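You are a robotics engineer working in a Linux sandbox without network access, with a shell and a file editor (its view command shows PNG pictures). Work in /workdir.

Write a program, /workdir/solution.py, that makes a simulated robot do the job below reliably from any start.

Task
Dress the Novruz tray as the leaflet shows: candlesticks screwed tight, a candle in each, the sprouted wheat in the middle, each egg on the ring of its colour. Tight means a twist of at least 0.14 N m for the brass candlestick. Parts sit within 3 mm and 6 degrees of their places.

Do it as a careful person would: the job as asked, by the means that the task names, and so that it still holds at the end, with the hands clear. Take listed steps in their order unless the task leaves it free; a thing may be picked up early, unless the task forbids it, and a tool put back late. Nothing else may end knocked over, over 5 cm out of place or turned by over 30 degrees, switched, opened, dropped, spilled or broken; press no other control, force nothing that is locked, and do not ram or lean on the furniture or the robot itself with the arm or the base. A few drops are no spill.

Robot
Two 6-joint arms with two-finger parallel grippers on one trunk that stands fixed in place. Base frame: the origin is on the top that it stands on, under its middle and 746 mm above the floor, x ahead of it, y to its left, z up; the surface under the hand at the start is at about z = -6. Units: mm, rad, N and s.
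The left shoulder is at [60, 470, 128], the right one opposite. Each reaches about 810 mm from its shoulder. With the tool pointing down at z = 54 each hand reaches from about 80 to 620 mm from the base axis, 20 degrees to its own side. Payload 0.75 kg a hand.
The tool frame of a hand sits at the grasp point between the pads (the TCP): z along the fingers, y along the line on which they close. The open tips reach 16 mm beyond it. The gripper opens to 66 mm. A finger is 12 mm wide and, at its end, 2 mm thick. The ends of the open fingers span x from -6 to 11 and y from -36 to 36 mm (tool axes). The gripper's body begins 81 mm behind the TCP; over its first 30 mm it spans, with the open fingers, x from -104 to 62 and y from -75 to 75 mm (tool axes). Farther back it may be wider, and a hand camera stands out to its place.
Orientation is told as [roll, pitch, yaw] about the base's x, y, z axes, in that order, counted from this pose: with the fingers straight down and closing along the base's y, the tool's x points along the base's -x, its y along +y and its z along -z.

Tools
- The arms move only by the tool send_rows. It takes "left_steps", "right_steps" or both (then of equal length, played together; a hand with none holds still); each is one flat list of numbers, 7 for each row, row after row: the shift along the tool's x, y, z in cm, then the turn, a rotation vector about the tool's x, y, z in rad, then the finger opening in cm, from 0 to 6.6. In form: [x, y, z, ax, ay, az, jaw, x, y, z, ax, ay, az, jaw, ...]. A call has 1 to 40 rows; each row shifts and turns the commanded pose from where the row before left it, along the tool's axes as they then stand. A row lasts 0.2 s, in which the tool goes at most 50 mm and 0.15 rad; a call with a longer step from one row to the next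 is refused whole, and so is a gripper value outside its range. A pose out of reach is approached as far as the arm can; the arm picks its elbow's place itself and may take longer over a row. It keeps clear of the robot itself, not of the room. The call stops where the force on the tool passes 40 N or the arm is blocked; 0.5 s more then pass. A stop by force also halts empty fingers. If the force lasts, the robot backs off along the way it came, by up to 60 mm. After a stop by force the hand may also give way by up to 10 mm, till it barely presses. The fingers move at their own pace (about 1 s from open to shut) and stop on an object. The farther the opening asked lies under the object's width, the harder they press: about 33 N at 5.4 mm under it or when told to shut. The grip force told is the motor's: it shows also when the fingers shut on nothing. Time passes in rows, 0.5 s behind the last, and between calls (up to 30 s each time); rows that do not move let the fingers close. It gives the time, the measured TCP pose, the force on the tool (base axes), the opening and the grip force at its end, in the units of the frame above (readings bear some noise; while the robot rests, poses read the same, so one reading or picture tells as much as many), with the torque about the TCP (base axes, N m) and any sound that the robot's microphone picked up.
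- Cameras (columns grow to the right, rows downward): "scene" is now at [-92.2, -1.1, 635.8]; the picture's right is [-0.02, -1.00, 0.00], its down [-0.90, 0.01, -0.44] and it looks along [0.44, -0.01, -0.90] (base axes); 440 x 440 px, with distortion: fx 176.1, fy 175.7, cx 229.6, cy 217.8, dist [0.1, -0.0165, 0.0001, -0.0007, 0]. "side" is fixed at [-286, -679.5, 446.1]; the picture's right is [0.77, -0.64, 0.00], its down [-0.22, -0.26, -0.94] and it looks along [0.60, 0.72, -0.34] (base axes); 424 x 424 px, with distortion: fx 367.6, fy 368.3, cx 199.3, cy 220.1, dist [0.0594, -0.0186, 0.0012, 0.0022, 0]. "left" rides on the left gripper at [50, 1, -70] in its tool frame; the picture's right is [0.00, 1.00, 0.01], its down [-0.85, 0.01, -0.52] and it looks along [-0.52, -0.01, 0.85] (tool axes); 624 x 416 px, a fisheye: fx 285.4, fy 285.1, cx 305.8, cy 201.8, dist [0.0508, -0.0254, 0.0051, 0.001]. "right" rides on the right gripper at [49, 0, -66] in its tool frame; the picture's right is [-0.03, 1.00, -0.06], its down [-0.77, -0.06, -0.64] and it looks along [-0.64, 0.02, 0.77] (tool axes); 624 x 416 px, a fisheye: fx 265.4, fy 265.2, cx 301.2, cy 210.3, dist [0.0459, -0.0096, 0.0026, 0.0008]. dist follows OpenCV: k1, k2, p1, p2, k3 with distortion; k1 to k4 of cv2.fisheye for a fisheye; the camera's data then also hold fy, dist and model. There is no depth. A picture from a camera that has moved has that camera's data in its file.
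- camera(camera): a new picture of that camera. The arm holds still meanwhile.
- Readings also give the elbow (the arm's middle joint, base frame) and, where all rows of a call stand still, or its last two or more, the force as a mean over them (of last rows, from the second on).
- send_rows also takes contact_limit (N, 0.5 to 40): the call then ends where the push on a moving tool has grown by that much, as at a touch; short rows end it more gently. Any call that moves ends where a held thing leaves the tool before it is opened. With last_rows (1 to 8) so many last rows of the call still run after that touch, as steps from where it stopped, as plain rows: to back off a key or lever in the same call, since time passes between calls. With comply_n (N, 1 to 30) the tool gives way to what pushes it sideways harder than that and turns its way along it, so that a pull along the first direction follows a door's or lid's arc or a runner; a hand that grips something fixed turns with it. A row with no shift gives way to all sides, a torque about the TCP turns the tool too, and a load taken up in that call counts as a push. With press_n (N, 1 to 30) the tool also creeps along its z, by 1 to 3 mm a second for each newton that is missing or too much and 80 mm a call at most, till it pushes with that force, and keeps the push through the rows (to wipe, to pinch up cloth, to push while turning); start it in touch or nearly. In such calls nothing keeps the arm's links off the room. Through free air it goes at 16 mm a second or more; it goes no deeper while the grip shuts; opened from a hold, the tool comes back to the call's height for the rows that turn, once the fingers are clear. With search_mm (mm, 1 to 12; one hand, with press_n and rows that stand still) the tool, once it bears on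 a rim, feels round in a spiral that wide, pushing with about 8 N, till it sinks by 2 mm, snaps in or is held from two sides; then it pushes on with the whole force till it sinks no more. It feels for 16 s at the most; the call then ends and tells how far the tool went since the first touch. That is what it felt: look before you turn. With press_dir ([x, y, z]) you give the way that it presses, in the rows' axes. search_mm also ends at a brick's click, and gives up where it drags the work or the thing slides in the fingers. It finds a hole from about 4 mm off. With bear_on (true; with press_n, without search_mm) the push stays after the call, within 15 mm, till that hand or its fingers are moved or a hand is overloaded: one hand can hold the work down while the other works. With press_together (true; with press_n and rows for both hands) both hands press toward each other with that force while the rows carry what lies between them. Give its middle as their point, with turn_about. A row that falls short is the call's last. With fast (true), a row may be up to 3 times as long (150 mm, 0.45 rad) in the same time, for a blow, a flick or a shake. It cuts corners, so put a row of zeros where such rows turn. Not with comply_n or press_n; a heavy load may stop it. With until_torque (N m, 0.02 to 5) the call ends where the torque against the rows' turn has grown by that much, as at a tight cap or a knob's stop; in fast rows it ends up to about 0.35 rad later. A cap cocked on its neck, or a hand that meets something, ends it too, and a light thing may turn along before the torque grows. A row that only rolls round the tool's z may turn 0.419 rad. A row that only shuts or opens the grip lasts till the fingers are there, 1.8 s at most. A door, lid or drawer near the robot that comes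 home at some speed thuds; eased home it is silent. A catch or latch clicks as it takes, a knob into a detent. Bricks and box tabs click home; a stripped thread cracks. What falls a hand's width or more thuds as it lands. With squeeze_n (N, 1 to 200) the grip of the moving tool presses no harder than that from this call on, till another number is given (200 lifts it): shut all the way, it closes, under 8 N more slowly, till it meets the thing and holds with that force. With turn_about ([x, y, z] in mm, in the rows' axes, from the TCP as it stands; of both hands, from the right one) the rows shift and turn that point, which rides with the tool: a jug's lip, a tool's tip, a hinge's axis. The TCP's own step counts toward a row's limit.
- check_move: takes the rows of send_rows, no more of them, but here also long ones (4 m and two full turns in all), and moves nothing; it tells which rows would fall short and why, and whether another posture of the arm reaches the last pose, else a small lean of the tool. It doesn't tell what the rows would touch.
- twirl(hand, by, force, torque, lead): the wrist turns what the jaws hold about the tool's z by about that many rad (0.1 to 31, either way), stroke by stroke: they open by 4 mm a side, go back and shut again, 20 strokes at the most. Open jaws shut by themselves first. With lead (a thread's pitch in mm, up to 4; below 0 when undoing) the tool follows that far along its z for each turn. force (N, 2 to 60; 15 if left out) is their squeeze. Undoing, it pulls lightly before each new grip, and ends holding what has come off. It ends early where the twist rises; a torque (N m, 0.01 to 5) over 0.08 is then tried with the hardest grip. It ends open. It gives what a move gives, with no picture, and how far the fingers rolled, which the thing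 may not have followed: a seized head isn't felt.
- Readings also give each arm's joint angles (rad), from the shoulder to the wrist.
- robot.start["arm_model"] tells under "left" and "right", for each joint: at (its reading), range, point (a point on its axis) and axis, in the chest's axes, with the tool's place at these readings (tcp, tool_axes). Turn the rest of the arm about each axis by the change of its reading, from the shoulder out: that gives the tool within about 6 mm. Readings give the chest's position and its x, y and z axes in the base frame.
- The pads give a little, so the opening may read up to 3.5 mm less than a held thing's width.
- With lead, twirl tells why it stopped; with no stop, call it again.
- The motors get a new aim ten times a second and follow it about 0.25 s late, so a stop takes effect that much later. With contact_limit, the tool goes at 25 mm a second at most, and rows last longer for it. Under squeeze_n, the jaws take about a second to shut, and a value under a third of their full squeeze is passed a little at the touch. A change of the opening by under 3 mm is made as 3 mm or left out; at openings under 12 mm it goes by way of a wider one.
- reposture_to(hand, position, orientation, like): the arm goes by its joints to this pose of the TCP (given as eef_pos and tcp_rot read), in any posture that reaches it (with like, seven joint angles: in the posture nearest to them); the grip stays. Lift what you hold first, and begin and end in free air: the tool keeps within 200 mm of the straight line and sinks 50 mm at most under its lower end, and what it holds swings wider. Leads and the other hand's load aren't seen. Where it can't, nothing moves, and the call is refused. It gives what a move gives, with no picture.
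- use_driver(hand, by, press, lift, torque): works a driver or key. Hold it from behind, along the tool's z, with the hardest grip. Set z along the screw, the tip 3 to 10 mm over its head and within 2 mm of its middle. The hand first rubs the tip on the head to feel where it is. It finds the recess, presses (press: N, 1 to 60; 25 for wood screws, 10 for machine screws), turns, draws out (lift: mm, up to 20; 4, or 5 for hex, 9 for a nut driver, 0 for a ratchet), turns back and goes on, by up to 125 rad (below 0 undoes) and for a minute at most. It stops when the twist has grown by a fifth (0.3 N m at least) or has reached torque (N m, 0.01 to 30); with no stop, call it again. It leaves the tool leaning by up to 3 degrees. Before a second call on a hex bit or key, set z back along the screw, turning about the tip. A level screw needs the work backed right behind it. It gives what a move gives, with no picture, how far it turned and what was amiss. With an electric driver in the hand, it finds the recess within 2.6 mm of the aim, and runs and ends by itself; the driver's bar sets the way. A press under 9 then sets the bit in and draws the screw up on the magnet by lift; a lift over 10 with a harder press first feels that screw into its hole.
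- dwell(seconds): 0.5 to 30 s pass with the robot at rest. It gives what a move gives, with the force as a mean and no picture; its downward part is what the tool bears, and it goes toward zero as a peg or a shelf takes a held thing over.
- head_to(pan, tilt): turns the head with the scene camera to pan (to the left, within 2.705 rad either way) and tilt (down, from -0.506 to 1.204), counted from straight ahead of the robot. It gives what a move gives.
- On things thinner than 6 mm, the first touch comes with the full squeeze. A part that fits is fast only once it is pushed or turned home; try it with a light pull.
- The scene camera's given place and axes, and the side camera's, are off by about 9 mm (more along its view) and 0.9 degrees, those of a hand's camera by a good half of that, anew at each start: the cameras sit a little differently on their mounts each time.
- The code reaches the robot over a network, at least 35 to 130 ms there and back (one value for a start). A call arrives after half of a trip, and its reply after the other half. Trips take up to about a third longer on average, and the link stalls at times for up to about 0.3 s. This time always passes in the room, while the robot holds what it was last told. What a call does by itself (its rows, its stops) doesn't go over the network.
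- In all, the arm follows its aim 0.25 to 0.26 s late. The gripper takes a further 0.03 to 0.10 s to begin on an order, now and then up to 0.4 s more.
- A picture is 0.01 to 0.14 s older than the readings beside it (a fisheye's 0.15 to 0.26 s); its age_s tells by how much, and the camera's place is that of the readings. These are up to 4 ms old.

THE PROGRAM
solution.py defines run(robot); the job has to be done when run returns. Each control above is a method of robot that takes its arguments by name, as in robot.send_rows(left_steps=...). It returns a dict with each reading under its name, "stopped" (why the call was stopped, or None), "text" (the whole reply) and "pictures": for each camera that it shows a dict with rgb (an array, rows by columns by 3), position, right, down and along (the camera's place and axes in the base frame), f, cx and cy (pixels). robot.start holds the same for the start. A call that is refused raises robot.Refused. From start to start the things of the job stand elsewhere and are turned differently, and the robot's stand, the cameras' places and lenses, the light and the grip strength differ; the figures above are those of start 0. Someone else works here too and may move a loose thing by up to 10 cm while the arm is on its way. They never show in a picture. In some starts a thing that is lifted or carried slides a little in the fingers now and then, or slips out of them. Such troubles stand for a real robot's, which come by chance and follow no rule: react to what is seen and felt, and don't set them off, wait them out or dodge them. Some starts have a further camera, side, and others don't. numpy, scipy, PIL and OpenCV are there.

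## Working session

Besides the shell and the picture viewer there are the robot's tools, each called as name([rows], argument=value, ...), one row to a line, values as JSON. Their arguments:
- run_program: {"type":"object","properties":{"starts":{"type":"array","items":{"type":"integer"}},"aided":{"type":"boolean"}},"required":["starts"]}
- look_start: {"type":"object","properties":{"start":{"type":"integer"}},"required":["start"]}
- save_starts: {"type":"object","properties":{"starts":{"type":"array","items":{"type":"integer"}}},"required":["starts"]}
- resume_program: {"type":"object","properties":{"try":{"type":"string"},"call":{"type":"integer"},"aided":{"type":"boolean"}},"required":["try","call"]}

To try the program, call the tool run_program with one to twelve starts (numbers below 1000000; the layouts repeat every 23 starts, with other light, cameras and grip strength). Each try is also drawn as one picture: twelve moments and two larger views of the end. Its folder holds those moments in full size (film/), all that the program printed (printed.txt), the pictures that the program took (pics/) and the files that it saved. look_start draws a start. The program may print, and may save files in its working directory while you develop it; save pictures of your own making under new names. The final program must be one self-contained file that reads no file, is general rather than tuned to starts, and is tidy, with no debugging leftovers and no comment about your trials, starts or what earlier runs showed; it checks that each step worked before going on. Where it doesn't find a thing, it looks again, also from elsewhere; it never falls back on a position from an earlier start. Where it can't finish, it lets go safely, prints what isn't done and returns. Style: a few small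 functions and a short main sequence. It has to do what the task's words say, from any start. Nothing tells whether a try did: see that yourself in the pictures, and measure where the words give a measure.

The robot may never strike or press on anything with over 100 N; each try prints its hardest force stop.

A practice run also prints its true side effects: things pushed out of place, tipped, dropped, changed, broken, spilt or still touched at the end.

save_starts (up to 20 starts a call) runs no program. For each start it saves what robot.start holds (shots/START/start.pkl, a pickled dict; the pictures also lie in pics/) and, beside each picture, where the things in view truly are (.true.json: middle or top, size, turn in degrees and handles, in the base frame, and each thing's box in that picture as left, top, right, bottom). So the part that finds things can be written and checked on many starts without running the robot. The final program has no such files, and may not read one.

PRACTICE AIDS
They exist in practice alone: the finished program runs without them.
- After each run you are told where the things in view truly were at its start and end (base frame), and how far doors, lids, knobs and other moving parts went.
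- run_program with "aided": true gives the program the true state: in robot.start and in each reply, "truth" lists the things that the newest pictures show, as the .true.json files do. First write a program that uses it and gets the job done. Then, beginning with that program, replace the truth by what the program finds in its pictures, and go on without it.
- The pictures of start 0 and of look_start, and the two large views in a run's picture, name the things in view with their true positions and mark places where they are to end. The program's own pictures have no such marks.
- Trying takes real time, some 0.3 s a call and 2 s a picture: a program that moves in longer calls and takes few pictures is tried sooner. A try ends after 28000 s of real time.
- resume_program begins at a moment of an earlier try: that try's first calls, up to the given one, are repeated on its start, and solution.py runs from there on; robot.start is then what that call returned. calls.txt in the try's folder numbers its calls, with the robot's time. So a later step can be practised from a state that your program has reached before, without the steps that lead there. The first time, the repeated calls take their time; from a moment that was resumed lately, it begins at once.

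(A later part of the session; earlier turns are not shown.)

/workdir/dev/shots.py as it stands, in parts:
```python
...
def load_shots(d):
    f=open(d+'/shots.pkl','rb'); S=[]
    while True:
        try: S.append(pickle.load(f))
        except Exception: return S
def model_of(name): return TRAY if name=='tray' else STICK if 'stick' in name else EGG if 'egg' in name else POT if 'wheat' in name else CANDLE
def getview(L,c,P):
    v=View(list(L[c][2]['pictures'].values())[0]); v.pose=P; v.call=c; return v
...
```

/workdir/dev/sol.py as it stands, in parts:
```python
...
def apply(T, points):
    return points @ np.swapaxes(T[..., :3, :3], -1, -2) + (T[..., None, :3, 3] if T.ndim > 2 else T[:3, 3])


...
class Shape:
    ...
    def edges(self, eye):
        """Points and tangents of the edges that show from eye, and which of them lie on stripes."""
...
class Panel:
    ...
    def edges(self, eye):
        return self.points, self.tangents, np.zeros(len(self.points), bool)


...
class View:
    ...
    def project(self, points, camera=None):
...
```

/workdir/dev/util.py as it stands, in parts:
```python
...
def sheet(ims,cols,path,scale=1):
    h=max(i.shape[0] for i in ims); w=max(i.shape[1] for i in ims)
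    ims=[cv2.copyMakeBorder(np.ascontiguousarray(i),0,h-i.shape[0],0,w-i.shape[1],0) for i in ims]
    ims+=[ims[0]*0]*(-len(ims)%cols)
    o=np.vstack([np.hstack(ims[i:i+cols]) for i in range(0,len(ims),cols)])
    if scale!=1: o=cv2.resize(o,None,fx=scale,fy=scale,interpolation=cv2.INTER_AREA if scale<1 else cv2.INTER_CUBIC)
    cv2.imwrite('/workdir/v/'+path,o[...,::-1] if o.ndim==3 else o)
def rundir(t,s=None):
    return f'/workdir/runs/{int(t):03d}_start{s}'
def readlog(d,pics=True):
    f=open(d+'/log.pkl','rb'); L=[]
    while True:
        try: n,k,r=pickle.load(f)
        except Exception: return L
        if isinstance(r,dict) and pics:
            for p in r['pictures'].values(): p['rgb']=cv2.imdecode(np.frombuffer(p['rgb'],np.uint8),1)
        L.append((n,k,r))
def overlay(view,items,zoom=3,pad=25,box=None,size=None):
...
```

```bash
cd /workdir && cat src/70_plan.py src/80_hands.py src/90_main.py
```

```text
# ---------------------------------------------------------------- planning grasps and regrasps

# Heights on the axis at which a thing is held, its width there, how much wider the fingers open, the place on
# the pads, the squeeze, and how deep the thing goes into its seat.
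Hold = collections.namedtuple("Hold", "heights width spare pad squeeze depth")
HOLDS = {EGG: Hold([-2.5], 44, 12, (2.5, 0, 8), 12, 5.5), STICK: Hold([19], 28, 14, (0.5, 0, 7), 200, 4.5),
         POT: Hold([-17], 56, 14, (2.5, 0, 8), 15, 9.5), CANDLE: Hold([5, 30], 19, 20, (2.5, 0, 9), 20, 21)}
LEANS, TURNS = np.radians(np.arange(-180, 180, 9)), around(36)


def opening(thing):
    return min(HOLDS[thing.model].width * size(thing.pose) + HOLDS[thing.model].spare, 66)


def grasps(thing):
    """Tool poses in the thing's frame that hold it across its axis; a lean of zero comes from its top."""
    hold = HOLDS[thing.model]
    height, lean = grid(hold.heights, LEANS).T
    return pose(rot(np.outer(lean, Y)) @ DOWN, np.outer(height * size(thing.pose), Z)) @ shift(np.negative(hold.pad))


def retreat(tool):
    """The way up along which a thing slides out from between the fingers."""
    return unit(Z - tool[..., :3, 1] * tool[..., 2:3, 1])


def options(arm, thing, T, holds, relief, failed=()):
    """The tool poses, and their costs, for each hold turned about the axis of a thing at T."""
    tools = rigid(T) @ pose(rot(np.outer(TURNS, Z)), np.zeros(3)) @ holds[:, None]
    costs = np.full(tools.shape[:2], np.inf)
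    able = (tools[..., 2, 2] < -0.33) & (abs(tools[..., 2, 1]) < 0.55)
    for back in (0, 30):
        if able.any():
            able[able] = in_range(arm.joints(shift(back * retreat(tools[able])) @ tools[able]))
    if able.any():
        chosen = tools[able]
        q, above = arm.joints(chosen), arm.joints(shift(30 * retreat(chosen)) @ chosen)
        risk = np.maximum(relief.risk(arm, q, opening(thing), 6), relief.risk(arm, above, opening(thing), 6))
        cramp = np.exp(-np.minimum(q - JOINT_LOW, JOINT_HIGH - q).min(1) / 0.1)
        gaze, foot = chosen[:, :3, :3] @ GAZE, apply(T, thing.model.parts[0].foot * Z) - (chosen @ arm.mount)[:, :3, 3]
        blind = (4 * (abs(gaze @ unit(T[:3, 2])) - 0.72).clip(0) + (gaze[:, 2] + 0.3).clip(0)
                 + 1.5 * (angle(gaze, foot) - 0.42).clip(0))
        awkward = 0.4 * (1 + chosen[:, 2, 2]) + 2 * chosen[:, 2, 1] ** 2 + 0.03 * abs(q[:, 5])
        tried = sum(np.exp(-4 * np.sum((chosen - tool)[:, :3, :3] ** 2, (1, 2))) for tool in failed)
        costs[able] = 3 * risk ** 3 + 10 * (risk - 1).clip(0) + cramp + blind + awkward + tried
    return tools, costs


def rests(table, thing, goal, relief):
    """Poses in which a thing can be set down for a new grip, with their costs."""
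    scale, middle = size(thing.pose), (thing.pose[:3, 3] + goal[:3, 3]) / 2
    spots = grid(np.arange(100, 430, 40), np.arange(-440, 441, 40), [0])
    cells = relief.cells(spots[:, None] + circles([(1, 0), (18, 0)]))
    high, low = relief.layers[cells][..., -1].max(1), relief.layers[cells][..., 0].min(1)
    flat = (high - low < 1) & (high < table.tray.pose[2, 3] + 10) & (norm(spots - table.tray.pose[:3, 3]) > TRAY_RADIUS)
    spots = (spots + high[:, None] * Z)[flat]
    spots = spots[np.argsort(norm(spots - middle))][:40]
    lying = {EGG: (100, 21.4), STICK: (81, 19.6), POT: (95, 27), CANDLE: (90, 9.6)}[thing.model]
    poses = [(pose(scale * rot(heading * Z) @ rot(np.radians(lying[0]) * Y), spot + scale * lying[1] * Z), 1.0)
             for spot in spots[::5] for heading in around(8)]
    if thing.model is EGG:
        seats = apply(table.stand.pose, NESTS + (12 + EGG_SEAT) * Z)
        seats = [seat for seat in seats if relief.clearance(seat + circles([(15, -8)])).min() > 6]
    else:
        centre = apply(table.tray.pose, TRAY_FLOOR * Z)
        free = thing.model is not POT and relief.clearance(centre + 25 * Z) > 10
        seats = np.vstack([spots] + [centre] * int(free)) - scale * thing.model.parts[0].foot * Z
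    return poses + [(pose(scale * np.eye(3), seat), 0.0) for seat in seats]


def plan(table, thing, goal, failed):
    """The first transfer of the cheapest series that brings a thing to its goal: arm, tool pose and where to."""
    relief, holds = table.relief(thing), grasps(thing)

    def cheapest(T):
        return np.concatenate([options(arm, thing, T, holds, relief)[1].min(1) for arm in table.arms])

    picks = [options(arm, thing, thing.pose, holds, relief, failed) for arm in table.arms]
    tools, costs = map(np.concatenate, zip(*picks))
    stops, arrive = [goal], cheapest(goal)[None]
    if (costs.min(1) + arrive).min() > 1.6:
        poses, fees = zip(*rests(table, thing, goal, relief))
        there = np.array([cheapest(T) for T in poses])
        fees = 1.2 + np.array(fees) + [(norm(T[:3, 3] - thing.pose[:3, 3]) + norm(T[:3, 3] - goal[:3, 3])) / 2000 for T in poses]
        for _ in range(3):
            arrive = np.vstack([arrive[0], there + (fees + (there + arrive.min(0)).min(1))[:, None]])
        stops += poses
    totals = costs.min(1) + arrive
    stop, hold = np.unravel_index(totals.argmin(), totals.shape)
    if totals.min() > 60:
        raise Setback("there is no way to take hold of it")
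    dbg('plan', thing.name, table.arms[hold // len(holds)].side, 'lean', np.degrees(LEANS[hold % len(LEANS)]), 'pick', costs[hold].min(), 'total', totals.min(), 'to', stop and stops[stop][:3, 3], tilt(stops[stop]))
    return table.arms[hold // len(holds)], tools[hold, costs[hold].argmin()], stops[stop]


# ---------------------------------------------------------------- picking up and setting down


def aligned(T, like):
    """The pose T of a round thing, turned about its axis to be as like another pose as can be."""
    return pose(swing(like[:3, 2], T[:3, 2]) @ like[:3, :3], T[:3, 3])


def check_grip(thing, arm):
    if abs(arm.gap + 0.5 - HOLDS[thing.model].width * size(thing.pose)) > 6:
        raise Setback("it is not held as meant")


def grip(thing, arm):
    arm.grip(0, HOLDS[thing.model].squeeze)
    check_grip(thing, arm)


def in_hand(arm, thing, held):
    """Look at the held thing; gives its pose in the tool's frame, and the view."""
    check_grip(thing, arm)
    view = arm.look()
    T, support = polish(thing.model, arm.tool() @ held, [view])
    dbg('held', (inv(arm.tool()) @ T - held)[:3, 3], np.degrees(angle(T[:3, 2], (arm.tool() @ held)[:3, 2])), support, 'tilt', tilt(T), truly(None, thing, T))
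    shot(thing, T, [view])
    if support < 0.3:
        raise Setback("it does not show between the fingers")
    thing.pose = aligned(T, arm.tool() @ held)
    return inv(arm.tool()) @ thing.pose, view


def pick(table, thing, arm, tool):
    """Grasp a thing and lift it; gives its pose in the tool's frame."""
    hold, arm.jaw = HOLDS[thing.model], opening(thing)
    travel(table.use(arm), arm.joints(shift(30 * retreat(tool)) @ tool), table.relief(), rest=1)
    view = arm.look()
    T, support = polish(thing.model, thing.pose, [view])
    dbg('hover', (T - thing.pose)[:3, 3], np.degrees(angle(T[:3, 2], thing.pose[:3, 2])), support, truly(table, thing, T))
    shot(thing, T, [view])
    if min(support, tinted(thing.model, thing.colour, T, [view])) < 0.27 or max(apart(T, thing.pose), tilt(T, thing.pose)) > 8:
        raise Setback("it has been moved")
    tool, thing.pose = aligned(T, thing.pose) @ inv(thing.pose) @ tool, aligned(T, thing.pose)
    arm.settle(shift(20 * retreat(tool)) @ tool, np.array(hold.pad), 2.0)
    arm.settle(shift(7 * retreat(tool)) @ tool)
    arm.settle(tool, np.array(hold.pad), 1.2)
    arm.grasp, held = arm.tool(), inv(arm.tool()) @ thing.pose
    grip(thing, arm)
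    held[1, 3] = 0
    arm.follow(arm.line(arm.q, 40 * Z), pace=20)
    return in_hand(arm, thing, held)[0]


def carry(table, thing, arm, held, target):
    """Bring the held thing to a little above the pose target; gives that pose, turned as it is held."""
    relief = table.relief(thing)
    tools, costs = (part[0] for part in options(arm, thing, target, inv(rigid(held))[None], relief))
    q = arm.joints(shift((HOLDS[thing.model].depth + 20) * Z) @ tools)
    best = np.argmin(costs + 0.05 * abs(q - arm.q).max(1))
    dbg('carry', costs[best], q[best])
    if costs[best] > 30:
        raise Setback("it cannot be set down as it is held")
    arm.load = apply(held, thing.model.cloud[::11])
    travel(arm, q[best], relief, rest=1)
    return tools[best] @ held


def release(thing, arm):
    arm.load = arm.load[:0]
    arm.stay()
    arm.grip(opening(thing))
    arm.follow(arm.line(arm.q, 30 * retreat(arm.tool())), pace=10)


def let_go(table, thing, arm):
    """Lower what the hand may still carry onto whatever lies below it, and open the hand."""
    if len(arm.load):
        points, relief = apply(arm.tool(), arm.load), table.relief(thing)
        drop = (points[:, 2] - relief.top[relief.cells(points)]).min()
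        with contextlib.suppress(Setback):
            arm.follow(arm.line(arm.q, -max(drop, 0) * Z), pace=10)
    with contextlib.suppress(Setback):
        release(thing, arm)


def put(table, thing, arm, held, target, depth):
    """Set the held thing down at the pose target, in a seat that deep; on the seat's rim it is wiggled, then aimed anew."""
    target, carried = carry(table, thing, arm, held, target), held
    place, foot, entry = apply(inv(table.tray.pose), target[:3, 3]), thing.model.parts[0].foot * Z, min(depth, 7)

    def tool(height):
        return shift(height * Z) @ aligned(target, thing.pose) @ inv(held)

    def height_seen():
        nonlocal held
        held, view = in_hand(arm, thing, held)
        if table.on_tray(target):
            target[:3, 3] = apply(table.tray_as_seen([arm.past_fingers(view)]), place)
        dbg('  rel', apply(thing.pose, foot) - apply(target, foot), offby(table, thing, place))
        return thing.pose[2, 3] - target[2, 3]

    def entered():
        return not depth or (height_seen() < depth - entry / 2 and tilt(thing.pose) < 5)

    height_seen()
    for _ in range(5):
        if tilt(held, carried) > 7:
            target, carried = carry(table, thing, arm, held, target), held
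        arm.settle(tool(depth + 10), apply(held, foot), 2)
        height_seen()
        arm.settle(tool(depth + 6.5))
        arm.settle(tool(depth + 3), apply(held, foot), 0.6)
        touch = tool(depth - entry - 1)
        arm.ease(touch, pace=4)
        if entered():
            break
        arm.ease(*shift(1.3 * level(np.arange(6) * np.pi / 2.5)) @ touch, touch, pace=3)
        if entered():
            break
        arm.follow(arm.line(arm.q, 8 * Z), pace=7)
    else:
        raise Setback("it does not go into its seat")
    arm.ease(tool(-2), pace=4)
    dbg('  last', height_seen())
    release(thing, arm)


def transfer(table, thing, arm, tool, target, depth):
    """Move a thing to the pose target; if that goes wrong while it is still held, put it back."""
    origin = thing.pose
    try:
        put(table, thing, arm, pick(table, thing, arm, tool), target, depth)
    except Setback:
        if not arm.jaw:
            arm.grip(0, HOLDS[thing.model].squeeze)
            thing.pose = origin if arm.gap > 5 else pose(origin[:3, :3], [*arm.tool()[:2, 3], origin[2, 3]])
        if not arm.jaw and arm.gap > 5 and apart(arm.tool(), arm.grasp) > 10:
            travel(arm, arm.joints(shift(30 * Z) @ arm.grasp), table.relief(thing))
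            arm.settle(shift(25 * Z) @ arm.grasp, Z, 1)
            arm.ease(arm.grasp)
        release(thing, arm)
        raise


def widest_stroke(table, stick):
    """The arm, tool pose and angle of the longest free turn of a hand on an upright candlestick."""
    relief, rolls, strokes = table.relief(stick), np.arange(-2.7, 2.71, 0.1), []
    for arm in table.arms:
        q = np.tile(arm.joints(rigid(stick.pose) @ grasps(stick)[LEANS == 0][0]), (len(rolls), 1))
        q[:, 5] = rolls
        runs, count = ndimage.label(in_range(q) & (relief.risk(arm, q, opening(stick), 6) < 0.6))
        strokes += [(arm, arm.tool(q[run][0]), np.ptp(rolls[run])) for run, in ndimage.find_objects(runs, count)]
    if not strokes:
        raise Setback("there is no room to turn it")
    return max(strokes, key=lambda stroke: stroke[2] - norm(stroke[1][:3, 3] - stroke[0].shoulder) / 100)


def height_on_stud(table, stick, arm, seated):
    """Look how far a candlestick is above its seat, and where the light tray has crept to."""
    view = arm.look()
    table.move_tray(table.tray_as_seen([arm.past_fingers(view)], FLAT))
    seat = table.tray_as_seen([arm.past_fingers(view)]) @ shift(seated)
    guess = shift((stick.pose - seat)[2, 3] * Z) @ seat
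    stick.pose, support = fit(STICK, guess, [view], (10, 7, 5, 3, 2, 2), (0.02, 0.02, 0.001, 0.1, 0.1, 5))
    dbg('stroke', (stick.pose - seat)[:3, 3], support, truly(table, stick)); shot(stick, stick.pose, [view])
    if support < 0.3:
        raise Setback("it has come off its stud")
    return (stick.pose - seat)[2, 3]


def tighten(table, stick, place):
    """Screw a candlestick down on its stud stroke by stroke, and pull it tight with a last slow turn."""
    stick.pose = table.tray.pose @ shift(place)
    arm, tool, stroke = widest_stroke(table, stick)
    arm.jaw, resisted = opening(stick), False
    travel(table.use(arm), arm.joints(shift(30 * Z) @ tool), table.relief())
    arm.settle(shift(20 * Z) @ tool, Z, 2)
    reach = tool[:3, 3] - stick.pose[:3, 3]
    for _ in range(6 + int(30 / stroke)):
        height = height_on_stud(table, stick, arm, place - THREAD * Z)
        arm.settle(pose(tool[:3, :3], stick.pose[:3, 3] + reach), Z, 0.8)
        grip(stick, arm)
        last = resisted and height < 1.5
        resisted = arm.roll(0.6, TIGHT) if last else arm.roll(stroke, 0.07)
        arm.stay()
        arm.grip(opening(stick))
        if last and resisted:
            stick.loose = False
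            return arm.follow(arm.line(arm.q, 30 * Z), pace=10)
        arm.follow([np.r_[arm.q[:5], arm.joints(tool)[5]]])
    raise Setback("it does not get tight")


# ---------------------------------------------------------------- the job


# How far a thing may seem to be beside and above its place, and how far it may seem to lean.
TOLERANCES = {STICK: (10, 10, 10), POT: (4, 3, 4), EGG: (3, 4, 3.5), CANDLE: (5, 4, 4)}


def sits(table, thing, place, views):
    """Whether the views show a thing upright in its place on the tray; once it did, it may lean a little more."""
    if apart(thing.pose, table.tray.pose @ shift(place)) > 20:
        return False
    off = apply(inv(table.tray_as_seen(views)), thing.pose[:3, 3]) - place
    dbg('RESULT', thing.name, off, tilt(thing.pose), offby(table, thing, place))
    aside, above, lean = TOLERANCES[thing.model]
    return norm(off[:2]) < aside and off[2] < above and tilt(thing.pose) < lean + 1.5 * thing.placed


def bring(table, thing, place):
    """Bring a thing to its place on the tray and see that it sits there; gives what is amiss, if anything."""
    failed, trouble = [], "it does not stay in its place"
    for attempt in range(12):
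        checkpoint(table)
        try:
            if attempt:
                find_tray(table)
            thing.placed = sits(table, thing, place, locate(table, thing))
            if not thing.placed:
                goal = table.tray.pose @ shift(place)
                arm, tool, stop = plan(table, thing, goal, failed)
                failed.append(tool)
                transfer(table, thing, arm, tool, stop, HOLDS[thing.model].depth * size(goal) * (stop is goal))
                failed.pop()
            elif thing.loose:
                tighten(table, thing, place)
            else:
                return None
        except Setback as setback:
            dbg('SETBACK', thing.name, setback)
            trouble = str(setback)
            if not table.active.jaw:
                let_go(table, thing, table.active)
    return f"{thing.name}: {trouble}"


def leaflet_steps(table):
    """The things and their places on the tray, in the leaflet's order."""
    def leftward(place):
        return apply(table.tray.pose, np.array(place))[1]

    studs = sorted(STUDS, key=leftward, reverse=True)
    eggs = sorted(table.eggs, key=lambda egg: leftward(RINGS[egg.colour]))
    return ([(stick, stud + (STUD_SEAT + THREAD + 27.5) * Z) for stick, stud in zip(table.sticks, studs)]
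            + [(table.wheat, (TRAY_FLOOR + 50) * Z)]
            + [(egg, RINGS[egg.colour] + (RING_TOP + EGG_SEAT) * Z) for egg in eggs]
            + [(candle, stud + (STUD_SEAT + 33.8 + 62.8) * Z) for candle, stud in zip(table.candles, studs)])


def dress_tray(table):
    """Take the leaflet's steps, then see once more to all that stands loose."""
    steps = leaflet_steps(table)
    for thing, place in [step for step in steps if step[0].loose or not step[0].placed] + steps[2:-1]:
        trouble = bring(table, thing, place)
        if trouble:
            raise Setback(trouble)


def run(robot):
    table = Table(robot)
    try:
        get_bearings(table)
        dress_tray(table)
    except Setback as setback:
        missing = [thing.name for thing in table.things if thing.loose or not thing.placed]
        print(f"Stopped at {setback}. Not done: {', '.join(missing)}.")
    for arm in table.arms:
        with contextlib.suppress(Setback):
            table.park(arm)
```

```bash
cd /workdir && cat dev/rec.py dev/build.sh dev/ed.py dev/sum.py dev/ck.py dev/calls.py dev/shots.py dev/full.py dev/jumps.py dev/moved.py
```

```text
import pickle, time as _time, traceback, os, json, io
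class Recorder:
    def __init__(s,robot):
        s.r=robot; s.start=robot.start; s.Refused=robot.Refused; s.f=open('log.pkl','wb'); s.n=0; s.truth=robot.start.get('truth'); s.t=0; s.tray=None; s.last=''; s.table=None
        s.dump('start',{},robot.start)
    def dump(s,name,kw,rep):
        if isinstance(rep,dict):
            s.tray=next((t for t in rep.get('truth',[]) if 'tray' in t['name']),s.tray)
            rep=dict(rep); rep['pictures']={k:dict(p,rgb=cv2.imencode('.png',p['rgb'])[1].tobytes()) for k,p in rep.get('pictures',{}).items()}
        pickle.dump((name,kw,rep),s.f); s.f.flush()
    def __getattr__(s,name):
        def call(**kw):
            s.n+=1
            try: rep=getattr(s.r,name)(**kw)
            except s.Refused as e: s.dump(name,kw,str(e)); dbg('REFUSED',name,e); raise
            s.last={x:v for x,v in rep.items() if not x.startswith(('left_','right_','chest','head','left j','right j','stopped in')) and x not in('text','time','truth','pictures','arm_model') and v}
            s.truth=rep.get('truth',s.truth); s.t=rep.get('time',s.t); s.dump(name,kw,rep); return rep
        return call
_run=run
def dbg(*a):
    with open('lead.txt' if a[0] in('LEAD','creep') else 'dbg.txt','a') as f, np.printoptions(precision=1,suppress=True,linewidth=200): print(f'[{REC.n} {REC.t:.0f}s]',*[round(float(x),2) if isinstance(x,(float,np.floating)) else x for x in a],file=f)
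def truly(table,thing,T=None):
    table=REC.table=table or REC.table; T=thing.pose if T is None else T
    if REC.tray is None or T is None: return ''
    tr=REC.tray; G=rigid(table.tray.pose)@inv(pose(rot(Z*np.radians(tr['yaw'])),[*tr['centre'][:2],tr['foot_top_z'][0]]))
    c=[t for t in REC.truth if set(thing.name.split())<=set(t['name'].split()) and 'size' in t]
    if not c: return '<?>'
    t=min(c,key=lambda t:norm(t['centre']-T[:3,3])); return '<err %.1f %.1f %.1f tilt %s>'%(*(T[:3,3]-apply(G,np.array(t['centre']))),t['tilt'])
def offby(table,thing,place):
    if REC.tray is None: return ''
    tr=REC.tray; P=apply(pose(size(table.tray.pose)*rot(Z*np.radians(tr['yaw'])),[*tr['centre'][:2],(tr['foot_top_z'][0]+tr['centre'][2]+tr['foot_top_z'][1])/3-10*size(table.tray.pose)]),place)
    c=[t for t in REC.truth if set(thing.name.split())<=set(t['name'].split()) and 'size' in t]
    if not c: return '<?>'
    t=min(c,key=lambda t:norm(t['centre']-thing.pose[:3,3])); return '<true %.1f %.1f %.1f tilt %s>'%(*(t['centre']-P),t['tilt'])
class Enough(BaseException): pass
def shot(thing,T,views):
    with open('shots.pkl','ab') as f: pickle.dump((REC.n,thing.name,T,[(v.call,v.pose,v.arm.tool(v.q)) for v in views]),f)
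_vi=View.__init__
def _vinit(s,p): _vi(s,p); s.call=REC.n
View.__init__=_vinit
def _things(t): return [t.tray,t.leaflet,t.stand,t.board,*t.things]
def checkpoint(t):
    if REC.t>float(open('/workdir/dev/limit.txt').read()) or open('dbg.txt').read().count('SETBACK')>7: raise Enough
    REC.table=t
    st=dict(arms=[{k:v for k,v in a.__dict__.items() if k!='robot'} for a in t.arms],things=[{k:v for k,v in a.__dict__.items() if k!='model'} for a in _things(t)],clutter=np.float32(t.clutter),views=[(getattr(v,'dir',os.getcwd()),v.call,v.pose) for v in t.views],tray=REC.tray)
    pickle.dump(st,open(f'ck{REC.n}.pkl','wb')); dbg('CK')
def restore(path,robot):
    import sys; sys.path.insert(0,'/workdir/dev'); import util
    st=pickle.load(open(path,'rb')); logs={d:util.readlog(d) for d in {v[0] for v in st['views']}}
    robot.start=util.start(0); t=Table(robot); robot.tray=st['tray']
    for a,d in zip(t.arms+_things(t),st['arms']+st['things']): a.__dict__.update(d)
    t.clutter=st['clutter']
    for d,c,P in st['views']:
        v=View(list(logs[d][c][2]['pictures'].values())[0]); v.pose=P; v.dir=d; v.call=c; t.views.append(v)
    return t
def run(robot):
    global REC
    REC=Recorder(robot); t=_time.process_time()
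    try:
        if robot.start.get('time',1)>0:
            path=open('/workdir/dev/resume.txt').read().strip(); table=restore(path,REC); n=int(path.split('ck')[-1][:-4])
            for _ in range(n): REC.dump('skip',{},'')
            REC.n=n; dbg('resumed'); dress_tray(table)
        else: _run(REC)
    except Enough: dbg('CUT')
    import resource; dbg('cpu',_time.process_time()-t,'MB',resource.getrusage(0).ru_maxrss//1024)
#!/bin/bash
# usage: build.sh [experiment.py]  -> dev build with recorder; build.sh final -> clean
cd /workdir; cat src/*.py > dev/sol.py
if [ "$1" = final ]; then cp dev/sol.py solution.py; else cat dev/sol.py ${1:+dev/$1} dev/rec.py > solution.py; fi
python3 -m py_compile solution.py
def sub(path, old, new):
    path='/workdir/'+path; s=open(path).read()
    assert s.count(old)==1, (path, s.count(old), old[:60])
    open(path,'w').write(s.replace(old,new))
def between(path, start, end, new):
    path='/workdir/'+path; s=open(path).read(); a=s.index(start); b=s.index(end,a) if end else len(s)
    open(path,'w').write(s[:a]+new+s[b:])
"usage: sum.py RUN [starts] -> short story of each try"
import sys,glob,re
for d in sorted(glob.glob(f'/workdir/runs/{int(sys.argv[1]):03d}_start*'),key=lambda d:int(d.split('start')[-1])):
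    s=d.split('start')[-1]
    if sys.argv[2:] and s not in sys.argv[2:]: continue
    o=f'== {s} (L{int(s)%23})'; last=None
    for l in open(d+'/dbg.txt'):
        m=re.match(r'\[(\d+) (\d+)s\] (\w+) ?(.*)',l)
        if not m: continue
        n,t,k,r=m.groups()
        if k=='inspect':
            name=r.split(' [')[0]
            if name!=last: o+=f'\n {name}@{n}:'; last=name
        elif k=='plan': m=re.search(r'(left|right) lean (\S+)\.0 pick (\S+) total (\S+) to (.)',r); o+=f' {m[1][0].upper()}{m[2]}({float(m[4]):.1f}){"" if m[5]=="0" else ">rest"}'
        elif k=='SETBACK': o+=f' [!{n} {r.replace(last or "#","").strip()[:75]}]'
        elif k=='RESULT': m=re.search(r'\] (\S+) <true (.*) tilt (\d+)',r); o+=f' ={float(m[1]):.0f}/{m[3]}°' if m else ' =?'
        elif k=='roll': o+=' T' if 'torque' in r and r.startswith('0.6') else '|' if 'torque' in r else '~'
        elif k in('CUT','cpu','REFUSED'): o+=f' <{k} {t}s {r[:60]}>'
        elif k=='egg' and last: o+=' SURVEY'
    print(o)
from shots import *
import sol
sol.dbg=lambda *a:None; sol.shot=sol.truly=sol.offby=lambda *a:''
class R: pass
def things(t): return [t.tray,t.leaflet,t.stand,t.board,*t.things]
def cks(d): return sorted(int(p.split('ck')[-1][:-4]) for p in glob.glob(d+'/ck*.pkl'))
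def load(run,s,n=None):
    d=rundir(run,s); L=readlog(d); n=max(c for c in cks(d) if c<=n) if n else cks(d)[0]; st=pickle.load(open(f'{d}/ck{n}.pkl','rb'))
    r=R(); r.start=L[0][2]; t=Table(r)
    for a,x in zip(t.arms+things(t),st['arms']+st['things']): a.__dict__.update(x)
    t.clutter=st['clutter']; t.views=[getview(L,c,P) for _,c,P in st['views']]
    return t,L
def fingers(t,L):
    V=[]
    for v in t.views:
        a=t.arms[L[v.call][1]['camera']=='right']; tool=v.pose@inv(a.camera()); V.append(v.without(apply(tool,f) for f in finger_points(66)))
    t.views=V
def mosaic(views,xs,ys,z):
    P=grid(xs,ys,[z]).reshape(len(xs),len(ys),3); tot,w=0,1e-3
    for v in views:
        uv=v.project(P); sh=(sample(v.clear,uv)>3)*unit(v.pose[:3,3]-P)[...,2].clip(0)**4
        tot=tot+sh[...,None]*sample(v.rgb,uv); w=w+sh
    return np.uint8(tot/w[...,None]),P
def top_map(t):
    im,P=mosaic(t.views,np.arange(760,0,-2.5),np.arange(760,-760,-2.5),t.tray.pose[2,3]+15); r=t.relief(); h=r.top[r.cells(P)]-t.tray.pose[2,3]
    for lv,c in((3,(0,255,0)),(50,(255,0,255))): cv2.drawContours(im,cv2.findContours(np.uint8(h>lv),cv2.RETR_LIST,cv2.CHAIN_APPROX_NONE)[0],-1,c,1)
    return im
import sys; from util import *
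L=readlog(rundir(*sys.argv[1:3]),False); a,b=int(sys.argv[3]),int(sys.argv[4])
for i,(n,k,r) in list(enumerate(L))[a:b+1]:
    s=k.get('hand') or k.get('camera') or ('left' if 'left_steps' in k else 'right')
    kk={x:(len(v)//7 if 'steps' in x else v) for x,v in k.items() if x not in('like','orientation','position','hand')}
    if n=='camera' or isinstance(r,str): print(i,n,s,r if isinstance(r,str) else ''); continue
    extra={x:v for x,v in r.items() if not x.startswith(('left_','right_','chest','head','left j','right j')) and x not in('text','time','truth','pictures','arm_model') and v}
    print(i,r['time'],n if n!='send_rows' else '',kk,r[s+'_eef_pos'],r[s+'_tcp_rot'],'F',r[s+'_force'],'gap',r[s+'_finger_gap'],r[s+'_gripper_force'],extra or '')
"usage: shots.py RUN START a b [name]  -> v/a.png with the fits of these calls"
import sys; from t4 import *
def load_shots(d):
    f=open(d+'/shots.pkl','rb'); S=[]
    while True:
        try: S.append(pickle.load(f))
        except Exception: return S
def model_of(name): return TRAY if name=='tray' else STICK if 'stick' in name else EGG if 'egg' in name else POT if 'wheat' in name else CANDLE
def getview(L,c,P):
    v=View(list(L[c][2]['pictures'].values())[0]); v.pose=P; v.call=c; return v
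if __name__=='__main__':
    d=rundir(*sys.argv[1:3]); L=readlog(d); a,b=int(sys.argv[3]),int(sys.argv[4]); ims=[]
    for n,name,T,vs in load_shots(d):
        if a<=n<=b and (len(sys.argv)<6 or sys.argv[5] in name):
            for c,P,tool in vs:
                v=getview(L,c,P); m=model_of(name)
                im=show(m,T,v,300); cv2.putText(im,f'{c} {name}',(2,12),0,.45,(255,255,255)); ims.append(im)
                if os.environ.get('RAW'): ims.append(overlay(v,[],size=300,pad=8,box=v.project(apply(T,list(m.edges(apply(inv(T),P[:3,3])))[0]))))
    sheet(ims,4,'a.png')
"usage: full.py RUN START call call ...  -> whole pictures with all fits of these calls"
import sys; from shots import *
d=rundir(*sys.argv[1:3]); L=readlog(d); S=load_shots(d); ims=[]
for call in map(int,sys.argv[3:]):
    items=[]; v=getview(L,call,np.eye(4))
    for n,name,T,vs in S:
        for c,P,tool in vs:
            if c==call:
                v.pose=P; p,_,_=model_of(name).edges(apply(inv(T),P[:3,3])); uv=v.project(apply(T,p))[::int(os.environ.get('N',2))]
                items.append((uv,(0,255,255) if name=='tray' else (255,0,255)))
    im=overlay(v,items,zoom=1,pad=0,box=[(0,0),(624,416)]); cv2.putText(im,str(call),(2,14),0,.5,(255,255,255)); ims.append(im)
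sheet(ims,3 if len(ims)>4 else 2,'a.png')
"usage: jumps.py RUN -> loose things that moved while no hand was at them"
import sys,glob; from util import *
for d in sorted(glob.glob(f'/workdir/runs/{int(sys.argv[1]):03d}_start*'),key=lambda d:int(d.split('start')[-1])):
    s=d.split('start')[-1]; known=[]; o=[]; f=open(d+'/log.pkl','rb'); i=-1; tcp={}
    while True:
        try: n,k,r=pickle.load(f); i+=1
        except Exception: break
        if not isinstance(r,dict): continue
        old=dict(tcp); tcp.update({h:np.array(r[h+'_eef_pos']) for h in('left','right') if h+'_eef_pos' in r})
        for t in r.get('truth',[]):
            if 'size' not in t or t['name'].split()[-1] not in('egg','candle','candlestick','wheat'): continue
            c=np.array(t['centre']); same=[p for p in known if p[0]==t['name']]; p=min(same,key=lambda p:np.linalg.norm(p[1]-c)*(1 if np.linalg.norm(p[1]-c)<3 or p[4] else 100),default=None)
            near=min(np.linalg.norm(c-x) for x in tcp.values())<50
            if p is None or len(same)<1+('candle' in t['name']) and np.linalg.norm(p[1]-c)>15: known.append([t['name'],c,t['tilt'],i,near]); continue
            if (np.linalg.norm(c-p[1])>2.5 or abs(t['tilt']-p[2])>2) and not near and not p[4]: o.append(f"{t['name'].split()[0][:3]}-{t['name'].split()[-1]}@{p[3]}-{i}:{(c-p[1]).astype(int).tolist()},{p[2]}>{t['tilt']}°")
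            p[1:]=c,t['tilt'],i,near
    print(s,*o)
"usage: moved.py RUN [starts] -> when fixtures and bystanders moved"
import sys,glob; from util import *
for d in sorted(glob.glob(f'/workdir/runs/{int(sys.argv[1]):03d}_start*'),key=lambda d:int(d.split('start')[-1])):
    s=d.split('start')[-1]
    if sys.argv[2:] and s not in sys.argv[2:]: continue
    last={}; o=[]; f=open(d+'/log.pkl','rb'); i=-1
    while True:
        try: n,k,r=pickle.load(f); i+=1
        except Exception: break
        if not isinstance(r,dict): continue
        for t in r.get('truth',[]):
            if 'size' not in t or not os.environ.get('ALL') and any(w in t['name'].split() for w in ('egg','candle','candlestick','wheat')) and not any(w in t['name'] for w in('stand','board','rack')): continue
            c=np.array(t['centre']); y=t.get('yaw') or 0; p=last.setdefault(t['name'],[c,y,i]); dy=(y-p[1]+180)%360-180
            if np.linalg.norm(c-p[0])>2.3 or abs(dy)>1.5: o.append(f"{t['name'][:14]}@{p[2]}-{i}:{(c-p[0]).round().astype(int).tolist()},{dy:.0f}°"); p[:2]=c,y
            p[2]=i
    print(s,*o)
```

```bash
cd /workdir/dev && python3 sum.py 19 && for x in "1 577" "5 236" "5 280" "6 359" "6 400" "11 224" "11 258" "7 721" "7 751" "8 761"; do set -- $x; echo "--- $x"; grep -B6 "^\[$2 .*SETBACK" ../runs/019_start$1/dbg.txt | grep -v settle | cut -c1-170; done
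```

```text
== 1 (L1)
 candlestick@78: R-36(0.3) =0/0°~~| T =1/0° R-63(1.7) =0/0°~~~| T =0/0°
 sprouted wheat@278: R-18(0.1) =0/0°
 green egg@319: L90(4.2)>rest L-54(1.7) =1/2°
 yellow egg@392: L-99(3.8)>rest L-63(1.0) =0/1°
 blue egg@466: L-45(1.7) =2/4°
 red egg@509: L99(3.5)>rest L-63(1.1) [!577 the tray is not where it was] L-63(2.0) =2/1°
 candle@630: R-36(0.7) =0/0° R-18(0.1) =0/0°
 sprouted wheat@715: =0/0°
 green egg@721: =1/1°
 yellow egg@727: =1/2°
 blue egg@734: =3/4°
 red egg@740: =2/1°
 candle@746: =0/0° <cpu 1238s 110.94 MB 367>
== 2 (L2)
 candlestick@68: R-45(2.2) =1/0°~~~| T =0/0° R99(3.3)>rest R-36(0.4) =1/0°~~~|~| T =1/0°
 sprouted wheat@323: R-18(0.1) =1/0°
 blue egg@373: L117(4.2)>rest L-54(1.6) =0/2°
 red egg@440: L-54(3.2) =3/2°
 green egg@480: L-63(1.2) =8/10° L-9(0.5) =3/4°
 yellow egg@568: L-63(3.3) =2/4°
 candle@623: R-18(0.2) =0/0° R-18(0.2) =0/0°
 sprouted wheat@747: =5/0° L-9(0.7) =1/0°
 blue egg@786: =1/0°
 red egg@792: =1/0°
 green egg@797: =1/0°
 yellow egg@802: =3/4°
 candle@806: =1/0° <cpu 1427s 123.5 MB 366>
== 3 (L3)
 candlestick@71: R90(2.9)>rest R-36(0.3) =0/0°~~~~~| T =0/0° R-36(0.8) =0/0°~~~| T =0/0°
 sprouted wheat@358: R-36(0.3) =0/0°
 blue egg@405: L-54(5.6) =0/0°
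 green egg@445: L-63(2.9)>rest L-18(0.3) =1/0°
 red egg@510: L99(4.8)>rest L-45(0.5) =3/3°
 yellow egg@598: L-63(1.9) =1/2°
 candle@640: R-18(0.2) =0/0° R-18(0.1) =0/0°
 sprouted wheat@758: =1/0°
 blue egg@762: =1/0°
 green egg@767: =1/0°
 red egg@773: =1/0°
 yellow egg@778: =2/3°
 candle@782: =0/0° <cpu 1383s 107.39 MB 365>
== 5 (L5)
 candlestick@79: R-36(1.0) =1/0°~~~| T =0/0° R-54(1.3) [!207 it has been moved] R-63(1.6) [!236 the tray is not where it was] R-63(1.9) [!280 the tray is not where it was] R54(2.3) =1/0°~~~~| T =0/0°
 sprouted wheat@409: R-18(0.1) =1/0°
 red egg@451: L-90(6.2)>rest L-63(2.8)>rest L-18(0.3) =2/1°
 yellow egg@551: L81(6.3)>rest R-54(1.6) [!607 something holds the arm up] R-54(3.1) =2/2°
 blue egg@662: L-54(2.4) =2/4°
 green egg@705: L-63(3.1) =0/0°
 candle@753: R-18(0.1) [!785 something holds the arm up] R-18(0.2) [!822 something holds the arm up] SURVEY [!906 it is nowhere to be seen] R-18(0.4) [!925 it has been moved] <CUT 1684s > <cpu 1684s 211.86 MB 366>
== 6 (L6)
 candlestick@85: R-36(0.2) [!104 stopped in row 7 (right hand): the held thing left the tool; the commanded ] R-36(0.6) =0/0°~~~| T =0/0° SURVEY R-90(15.6)>rest R-36(0.3) [!359 the tray is not where it was] R-36(1.1) [!400 the tray is not where it was] R-36(1.1) [!436 the tray is not where it was] R-63(1.2) =1/0°~~~| T =1/0° SURVEY [!579 sprouted wheat it is nowhere to be seen] SURVEY [!618 sprouted wheat it is nowhere to be seen] SURVEY [!657 sprouted wheat it is nowhere to be seen] SURVEY [!695 sprouted wheat it is nowhere to be seen] <CUT 1169s > <cpu 1169s 166.0 MB 365>
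== 7 (L7)
 candlestick@76: R126(4.5)>rest [!86 it is not held as meant] R-99(4.4)>rest R-45(0.4) =0/0°~~~| T =1/0° R-45(2.8) [!247 stopped in row 7 (right hand): the force on the tool passed its limit at 40] R-45(4.4) [!263 stopped in row 7 (right hand): the force on the tool passed its limit at 41] R81(4.2)>rest R-45(0.4) =0/0°~~~| T =0/0°
 sprouted wheat@427: R-18(0.1) =0/0°
 yellow egg@474: L-9(0.5) =1/4°
 green egg@515: L-63(5.7) =1/0°
 red egg@556: L108(3.6)>rest L-63(1.0) =1/1°
 blue egg@622: L99(3.6)>rest L-63(1.0) =2/4°
 candle@695: R-45(1.0) [!721 the tray is not where it was] R-45(1.0) [!751 the tray is not where it was] R-45(1.0) [!783 the tray is not where it was] R-45(2.7) [!820 the tray is not where it was] R-45(5.1) [!849 the tray is not where it was] <CUT 1562s > <cpu 1562s 139.33 MB 359>
== 8 (L8)
 candlestick@72: R-36(0.7) =1/0°~~| T =1/0° R-45(0.4) =0/0°~~| T =1/0°
 sprouted wheat@257: R-27(0.2) =1/0°
 yellow egg@294: L-54(4.2) =1/2°
 green egg@348: L-45(0.9) =1/0°
 red egg@384: L-99(6.3)>rest L-63(1.8) =1/0°
 blue egg@455: L-63(1.2) =0/1°
 candle@492: R-18(0.1) =0/0° R-18(0.1) [!619 it does not go into its seat] R-45(1.1) =13/167° R-18(0.1) [!727 the pose is out of reach] L-63(7.2) [!761 the tray is not where it was] R63(21.0) [!774 it has been moved] L-36(14.7) [!790 left hand out of reach, approached as far as the arm can] R-54(22.1) [!818 it is not held as meant] L63(9.8) =0/180° R-18(0.1) [!871 it has been moved] =17/180° R-18(0.2) [!882 it has been moved] <CUT 1579s > <cpu 1579s 171.28 MB 365>
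== 11 (L11)
 candlestick@69: R99(3.7)>rest R-36(0.2) =1/0°~~~| T =1/0° R-36(0.3) [!224 the tray is not where it was] R-36(1.3) [!258 the tray is not where it was] R-63(1.6) =1/0°~~~| T =0/0°
 sprouted wheat@364: R-18(0.1) =1/0°
 green egg@404: L-54(4.7) [!413 left hand out of reach, approached as far as the arm can] L126(4.6)>rest L-54(2.0) =2/2°
 yellow egg@492: L117(5.6)>rest L-63(1.1) =1/1°
 blue egg@557: L-54(1.8) =1/0°
 red egg@591: L-45(1.1) =2/0°
 candle@631: R-27(0.3) =1/0° R-18(0.1) =1/0°
 sprouted wheat@707: =1/0°
 green egg@713: =3/3°
 yellow egg@718: =3/0°
 blue egg@724: =1/0°
 red egg@728: =2/0°
 candle@733: =4/0° <cpu 1346s 129.65 MB 366>
--- 1 577
[569 965s] grip 0 39.5
[569 965s] travel 4.16
[576 980s] grip 54.0 53.5
[577 982s] SETBACK red egg the tray is not where it was
--- 5 236
[227 461s] travel 3.41
[235 476s] grip 44.06 43.7
[236 478s] SETBACK candlestick the tray is not where it was
--- 5 280
[272 555s] grip 0 30.2
[272 555s] travel 3.72
[279 570s] grip 44.06 44.2
[280 572s] SETBACK candlestick the tray is not where it was
--- 6 359
[351 628s] grip 0 29.6
[351 628s] travel 1.2
[358 640s] grip 44.18 43.7
[359 641s] SETBACK candlestick the tray is not where it was
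--- 6 400
[392 685s] grip 0 30.0
[392 685s] travel 1.31
[399 697s] grip 44.18 44.1
[400 698s] SETBACK candlestick the tray is not where it was
--- 11 224
[216 443s] by stick [0. 0. 0.] 0.0
[217 445s] grip 0 29.2
[217 445s] travel 4.31
[223 457s] grip 43.0 43.0
[224 458s] SETBACK candlestick the tray is not where it was
--- 11 258
[250 500s] by stick [0. 0. 0.] 0.0
[251 502s] grip 0 28.8
[251 502s] travel 4.33
[257 513s] grip 43.0 42.8
[258 515s] SETBACK candlestick the tray is not where it was
--- 7 721
[712 1294s] travel 1.55
[720 1308s] grip 37.99 38.1
[721 1309s] SETBACK candle the tray is not where it was
--- 7 751
[743 1352s] by stick [0. 0. 0.] 0.0
[744 1354s] grip 0 17.8
[744 1354s] travel 1.58
[750 1365s] grip 37.99 37.8
[751 1367s] SETBACK candle the tray is not where it was
--- 8 761
[753 1317s] grip 0 18.8
[753 1317s] travel 2.5
[760 1332s] grip 39.13 39.4
[761 1334s] SETBACK candle the tray is not where it was
```

```bash
cd /workdir/dev && for x in "1 555 570" "5 212 228" "5 258 273" "6 335 352" "11 205 217" "7 704 712" "8 745 753"; do set -- $x; echo "--- $x"; awk -v a=$2 -v b=$3 '{n=substr($1,2)+0; if(n>=a&&n<=b)print}' ../runs/019_start$1/dbg.txt | grep -v -e settle -e travel | cut -c1-150; done
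```

```text
--- 1 555 570
[557 951s] held [ 0.2 -0.1 -0.2] 0.1 0.7 tilt 0.33 <err 0.8 1.0 -0.8 tilt 1>
[557 951s] tray [1.7 1.  0. ] 0.68
[557 951s]   rel [-1.3 -1.8 14.8] <true -0.0 -1.4 15.1 tilt 1>
[565 961s] held [-1.   0.1  0.8] 0.5 0.68 tilt 0.68 <err 2.4 0.7 -0.3 tilt 1>
[565 961s] tray [ 0.6 -0.5  1.2] 0.17
[565 961s] by stick [1.1 0.1 0.3] 0.31
[565 961s]   rel [1.5 0.2 1. ] <true -0.0 -0.4 1.1 tilt 1>
[568 963s] held [-0.2  0.   0.1] 0.11 0.67 tilt 0.38 <err 2.0 1.5 0.1 tilt 0>
[568 963s] tray [-0.7 -1.5  0.9] 0.16
[568 963s] by stick [0.4 0.3 0.3] 0.25
[568 963s] by stick [1.2 1.2 0.4] 0.18
[569 965s] grip 0 39.5
--- 5 212 228
[214 434s] inspect candlestick [ 231.3 -334.5   17.1] 65.52 0.48 <err -1.0 -1.2 -0.9 tilt 65>
[214 434s] plan candlestick right lean -63.0 pick 0.74 total 1.63 to 0 0.0
[216 445s] hover [0.1 0.9 0.4] 0.17 0.7 <err -0.9 -0.4 -0.5 tilt 65>
[221 453s] grip 0 29.9
[223 455s] held [-0.9 -0.4 -1.8] 0.33 0.64 tilt 66.56 <err -0.4 0.0 -0.3 tilt 66>
[223 455s] carry 0.88 [ 1.   0.7  1.6  1.3  1.2 -2.2]
[226 459s] held [ 0.2  0.4 -0.2] 0.72 0.59 tilt 1.18 <err -1.3 1.0 0.1 tilt 1>
[226 459s] tray [0. 0. 0.] 0.0
[226 459s] by stick [0. 0. 0.] 0.0
[227 461s] grip 0 29.6
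--- 5 258 273
[259 528s] inspect candlestick [ 236.6 -337.1   16.4] 66.45 0.45 <err -0.7 -0.5 -1.6 tilt 66>
[259 528s] plan candlestick right lean -63.0 pick 1.04 total 1.94 to 0 0.0
[261 537s] hover [-0.   0.1  1.5] 1.44 0.71 <err -0.7 -0.5 -0.1 tilt 66>
[266 546s] grip 0 30.2
[268 547s] held [-0.   0.2 -0.5] 1.0 0.67 tilt 67.07 <err -0.8 0.8 0.3 tilt 66>
[268 547s] carry 0.91 [ 1.   0.7  1.6  1.3  1.2 -2.2]
[271 554s] held [ 0.1 -0.2  0.6] 1.06 0.65 tilt 1.87 <err -1.3 1.7 0.1 tilt 0>
[271 554s] tray [0. 0. 0.] 0.0
[271 554s] by stick [0. 0. 0.] 0.0
[272 555s] grip 0 30.2
--- 6 335 352
[337 612s] held [ 0.2  0.1 -0.3] 0.26 0.64 tilt 0.88 <err -0.8 -1.4 1.5 tilt 0>
[337 612s] tray [ 0.4 -0.7  0.5] 0.79
[337 612s]   rel [ 1.9  0.1 18.3] <true 3.0 1.1 17.0 tilt 0>
[341 616s] held [ 0. -0.  0.] 0.06 0.58 tilt 0.44 <err -0.6 -1.7 1.1 tilt 0>
[341 616s] tray [ 0.3 -0.8  0.5] 0.8
[341 616s]   rel [-1.1 -0.  10.9] <true -0.0 1.1 10.0 tilt 0>
[350 626s] held [-0.  -0.   0.1] 0.37 0.6 tilt 0.68 <err -0.3 -1.7 0.9 tilt 1>
[350 626s] tray [0. 0. 0.] 0.0
[350 626s] by stick [0. 0. 0.] 0.0
[351 628s] grip 0 29.6
--- 11 205 217
[206 431s] held [ 0.2  0.2 -0. ] 0.18 0.61 tilt 0.54 <err -0.7 0.7 1.6 tilt 1>
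[206 431s] tray [0.  0.4 0.4] 0.76
[206 431s]   rel [-2.2 -1.7 23.1] <true -1.3 -1.7 22.3 tilt 1>
[210 436s] held [ 0.  0. -0.] 0.21 0.67 tilt 0.64 <err 0.2 0.4 1.4 tilt 1>
[210 436s] tray [0.  0.6 0.6] 0.76
[210 436s]   rel [-1.3 -2.3 11.7] <true -1.3 -1.7 11.3 tilt 1>
[216 443s] held [ 0.2 -0.1 -0.3] 0.66 0.66 tilt 0.7 <err -0.6 -0.2 1.7 tilt 1>
[216 443s] tray [0. 0. 0.] 0.0
[216 443s] by stick [0. 0. 0.] 0.0
[217 445s] grip 0 29.2
--- 7 704 712
[705 1286s] grip 0 17.1
[708 1287s] held [-1.1 -0.   0.5] 0.22 0.79 tilt 0.71 <err -0.1 -1.4 1.5 tilt 1>
[708 1287s] carry 0.51 [ 1.4  1.   0.6 -0.5  0.8  0.5]
[711 1292s] held [0.1 0.  0.1] 0.02 0.84 tilt 1.4 <err -1.3 -1.4 -1.0 tilt 1>
[711 1292s] tray [0. 0. 0.] 0.0
[711 1292s] by stick [0. 0. 0.] 0.0
[711 1292s] by stick [0. 0. 0.] 0.0
[712 1294s] grip 0 17.1
--- 8 745 753
[747 1307s] grip 0 19.1
[750 1309s] held [-4.4 -0.3  0.5] 2.34 0.75 tilt 83.47 <err -6.6 8.0 2.7 tilt 97>
[750 1309s] carry 1.22 [-1.   0.8  1.  -1.1  1.1  1.6]
[752 1315s] held [-3.  -0.2 -3.3] 1.81 0.72 tilt 1.42 <err 1.3 4.2 13.4 tilt 180>
[752 1315s] tray [0. 0. 0.] 0.0
[752 1315s] by stick [0. 0. 0.] 0.0
[752 1315s] by stick [0. 0. 0.] 0.0
[753 1317s] grip 0 18.8
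```

```bash
cd /workdir/dev && cat > multi.py <<'E'
"usage: multi.py RUN:START:call ...  -> whole pictures with all fits of these calls"
import sys; from shots import *
ims=[]; cache={}
for spec in sys.argv[1:]:
    run,s,call=spec.split(':'); call=int(call); d=rundir(run,s)
    if d not in cache: cache={d:(readlog(d),load_shots(d))}
    L,S=cache[d]
    while L[call][0]!='camera': call-=1
    items=[]; v=getview(L,call,np.eye(4))
    for n,name,T,vs in S:
        for c,P,tool in vs:
            if c==call and not os.environ.get('RAW'):
                v.pose=P; p,_,_=model_of(name).edges(apply(inv(T),P[:3,3])); uv=v.project(apply(T,p))[::int(os.environ.get('N',2))]
                items.append((uv,(0,255,255) if name=='tray' else (255,0,255)))
    im=overlay(v,items,zoom=1,pad=0,box=[(0,0),(624,416)]); cv2.putText(im,f'{s}:{call}',(2,14),0,.5,(255,255,255)); ims.append(im)
sheet(ims,3 if len(ims)>4 else 2,'a.png')
E
python3 multi.py 19:1:568 19:5:226 19:6:341 19:6:350 19:11:216 19:7:711
```

```text
(no output)
```

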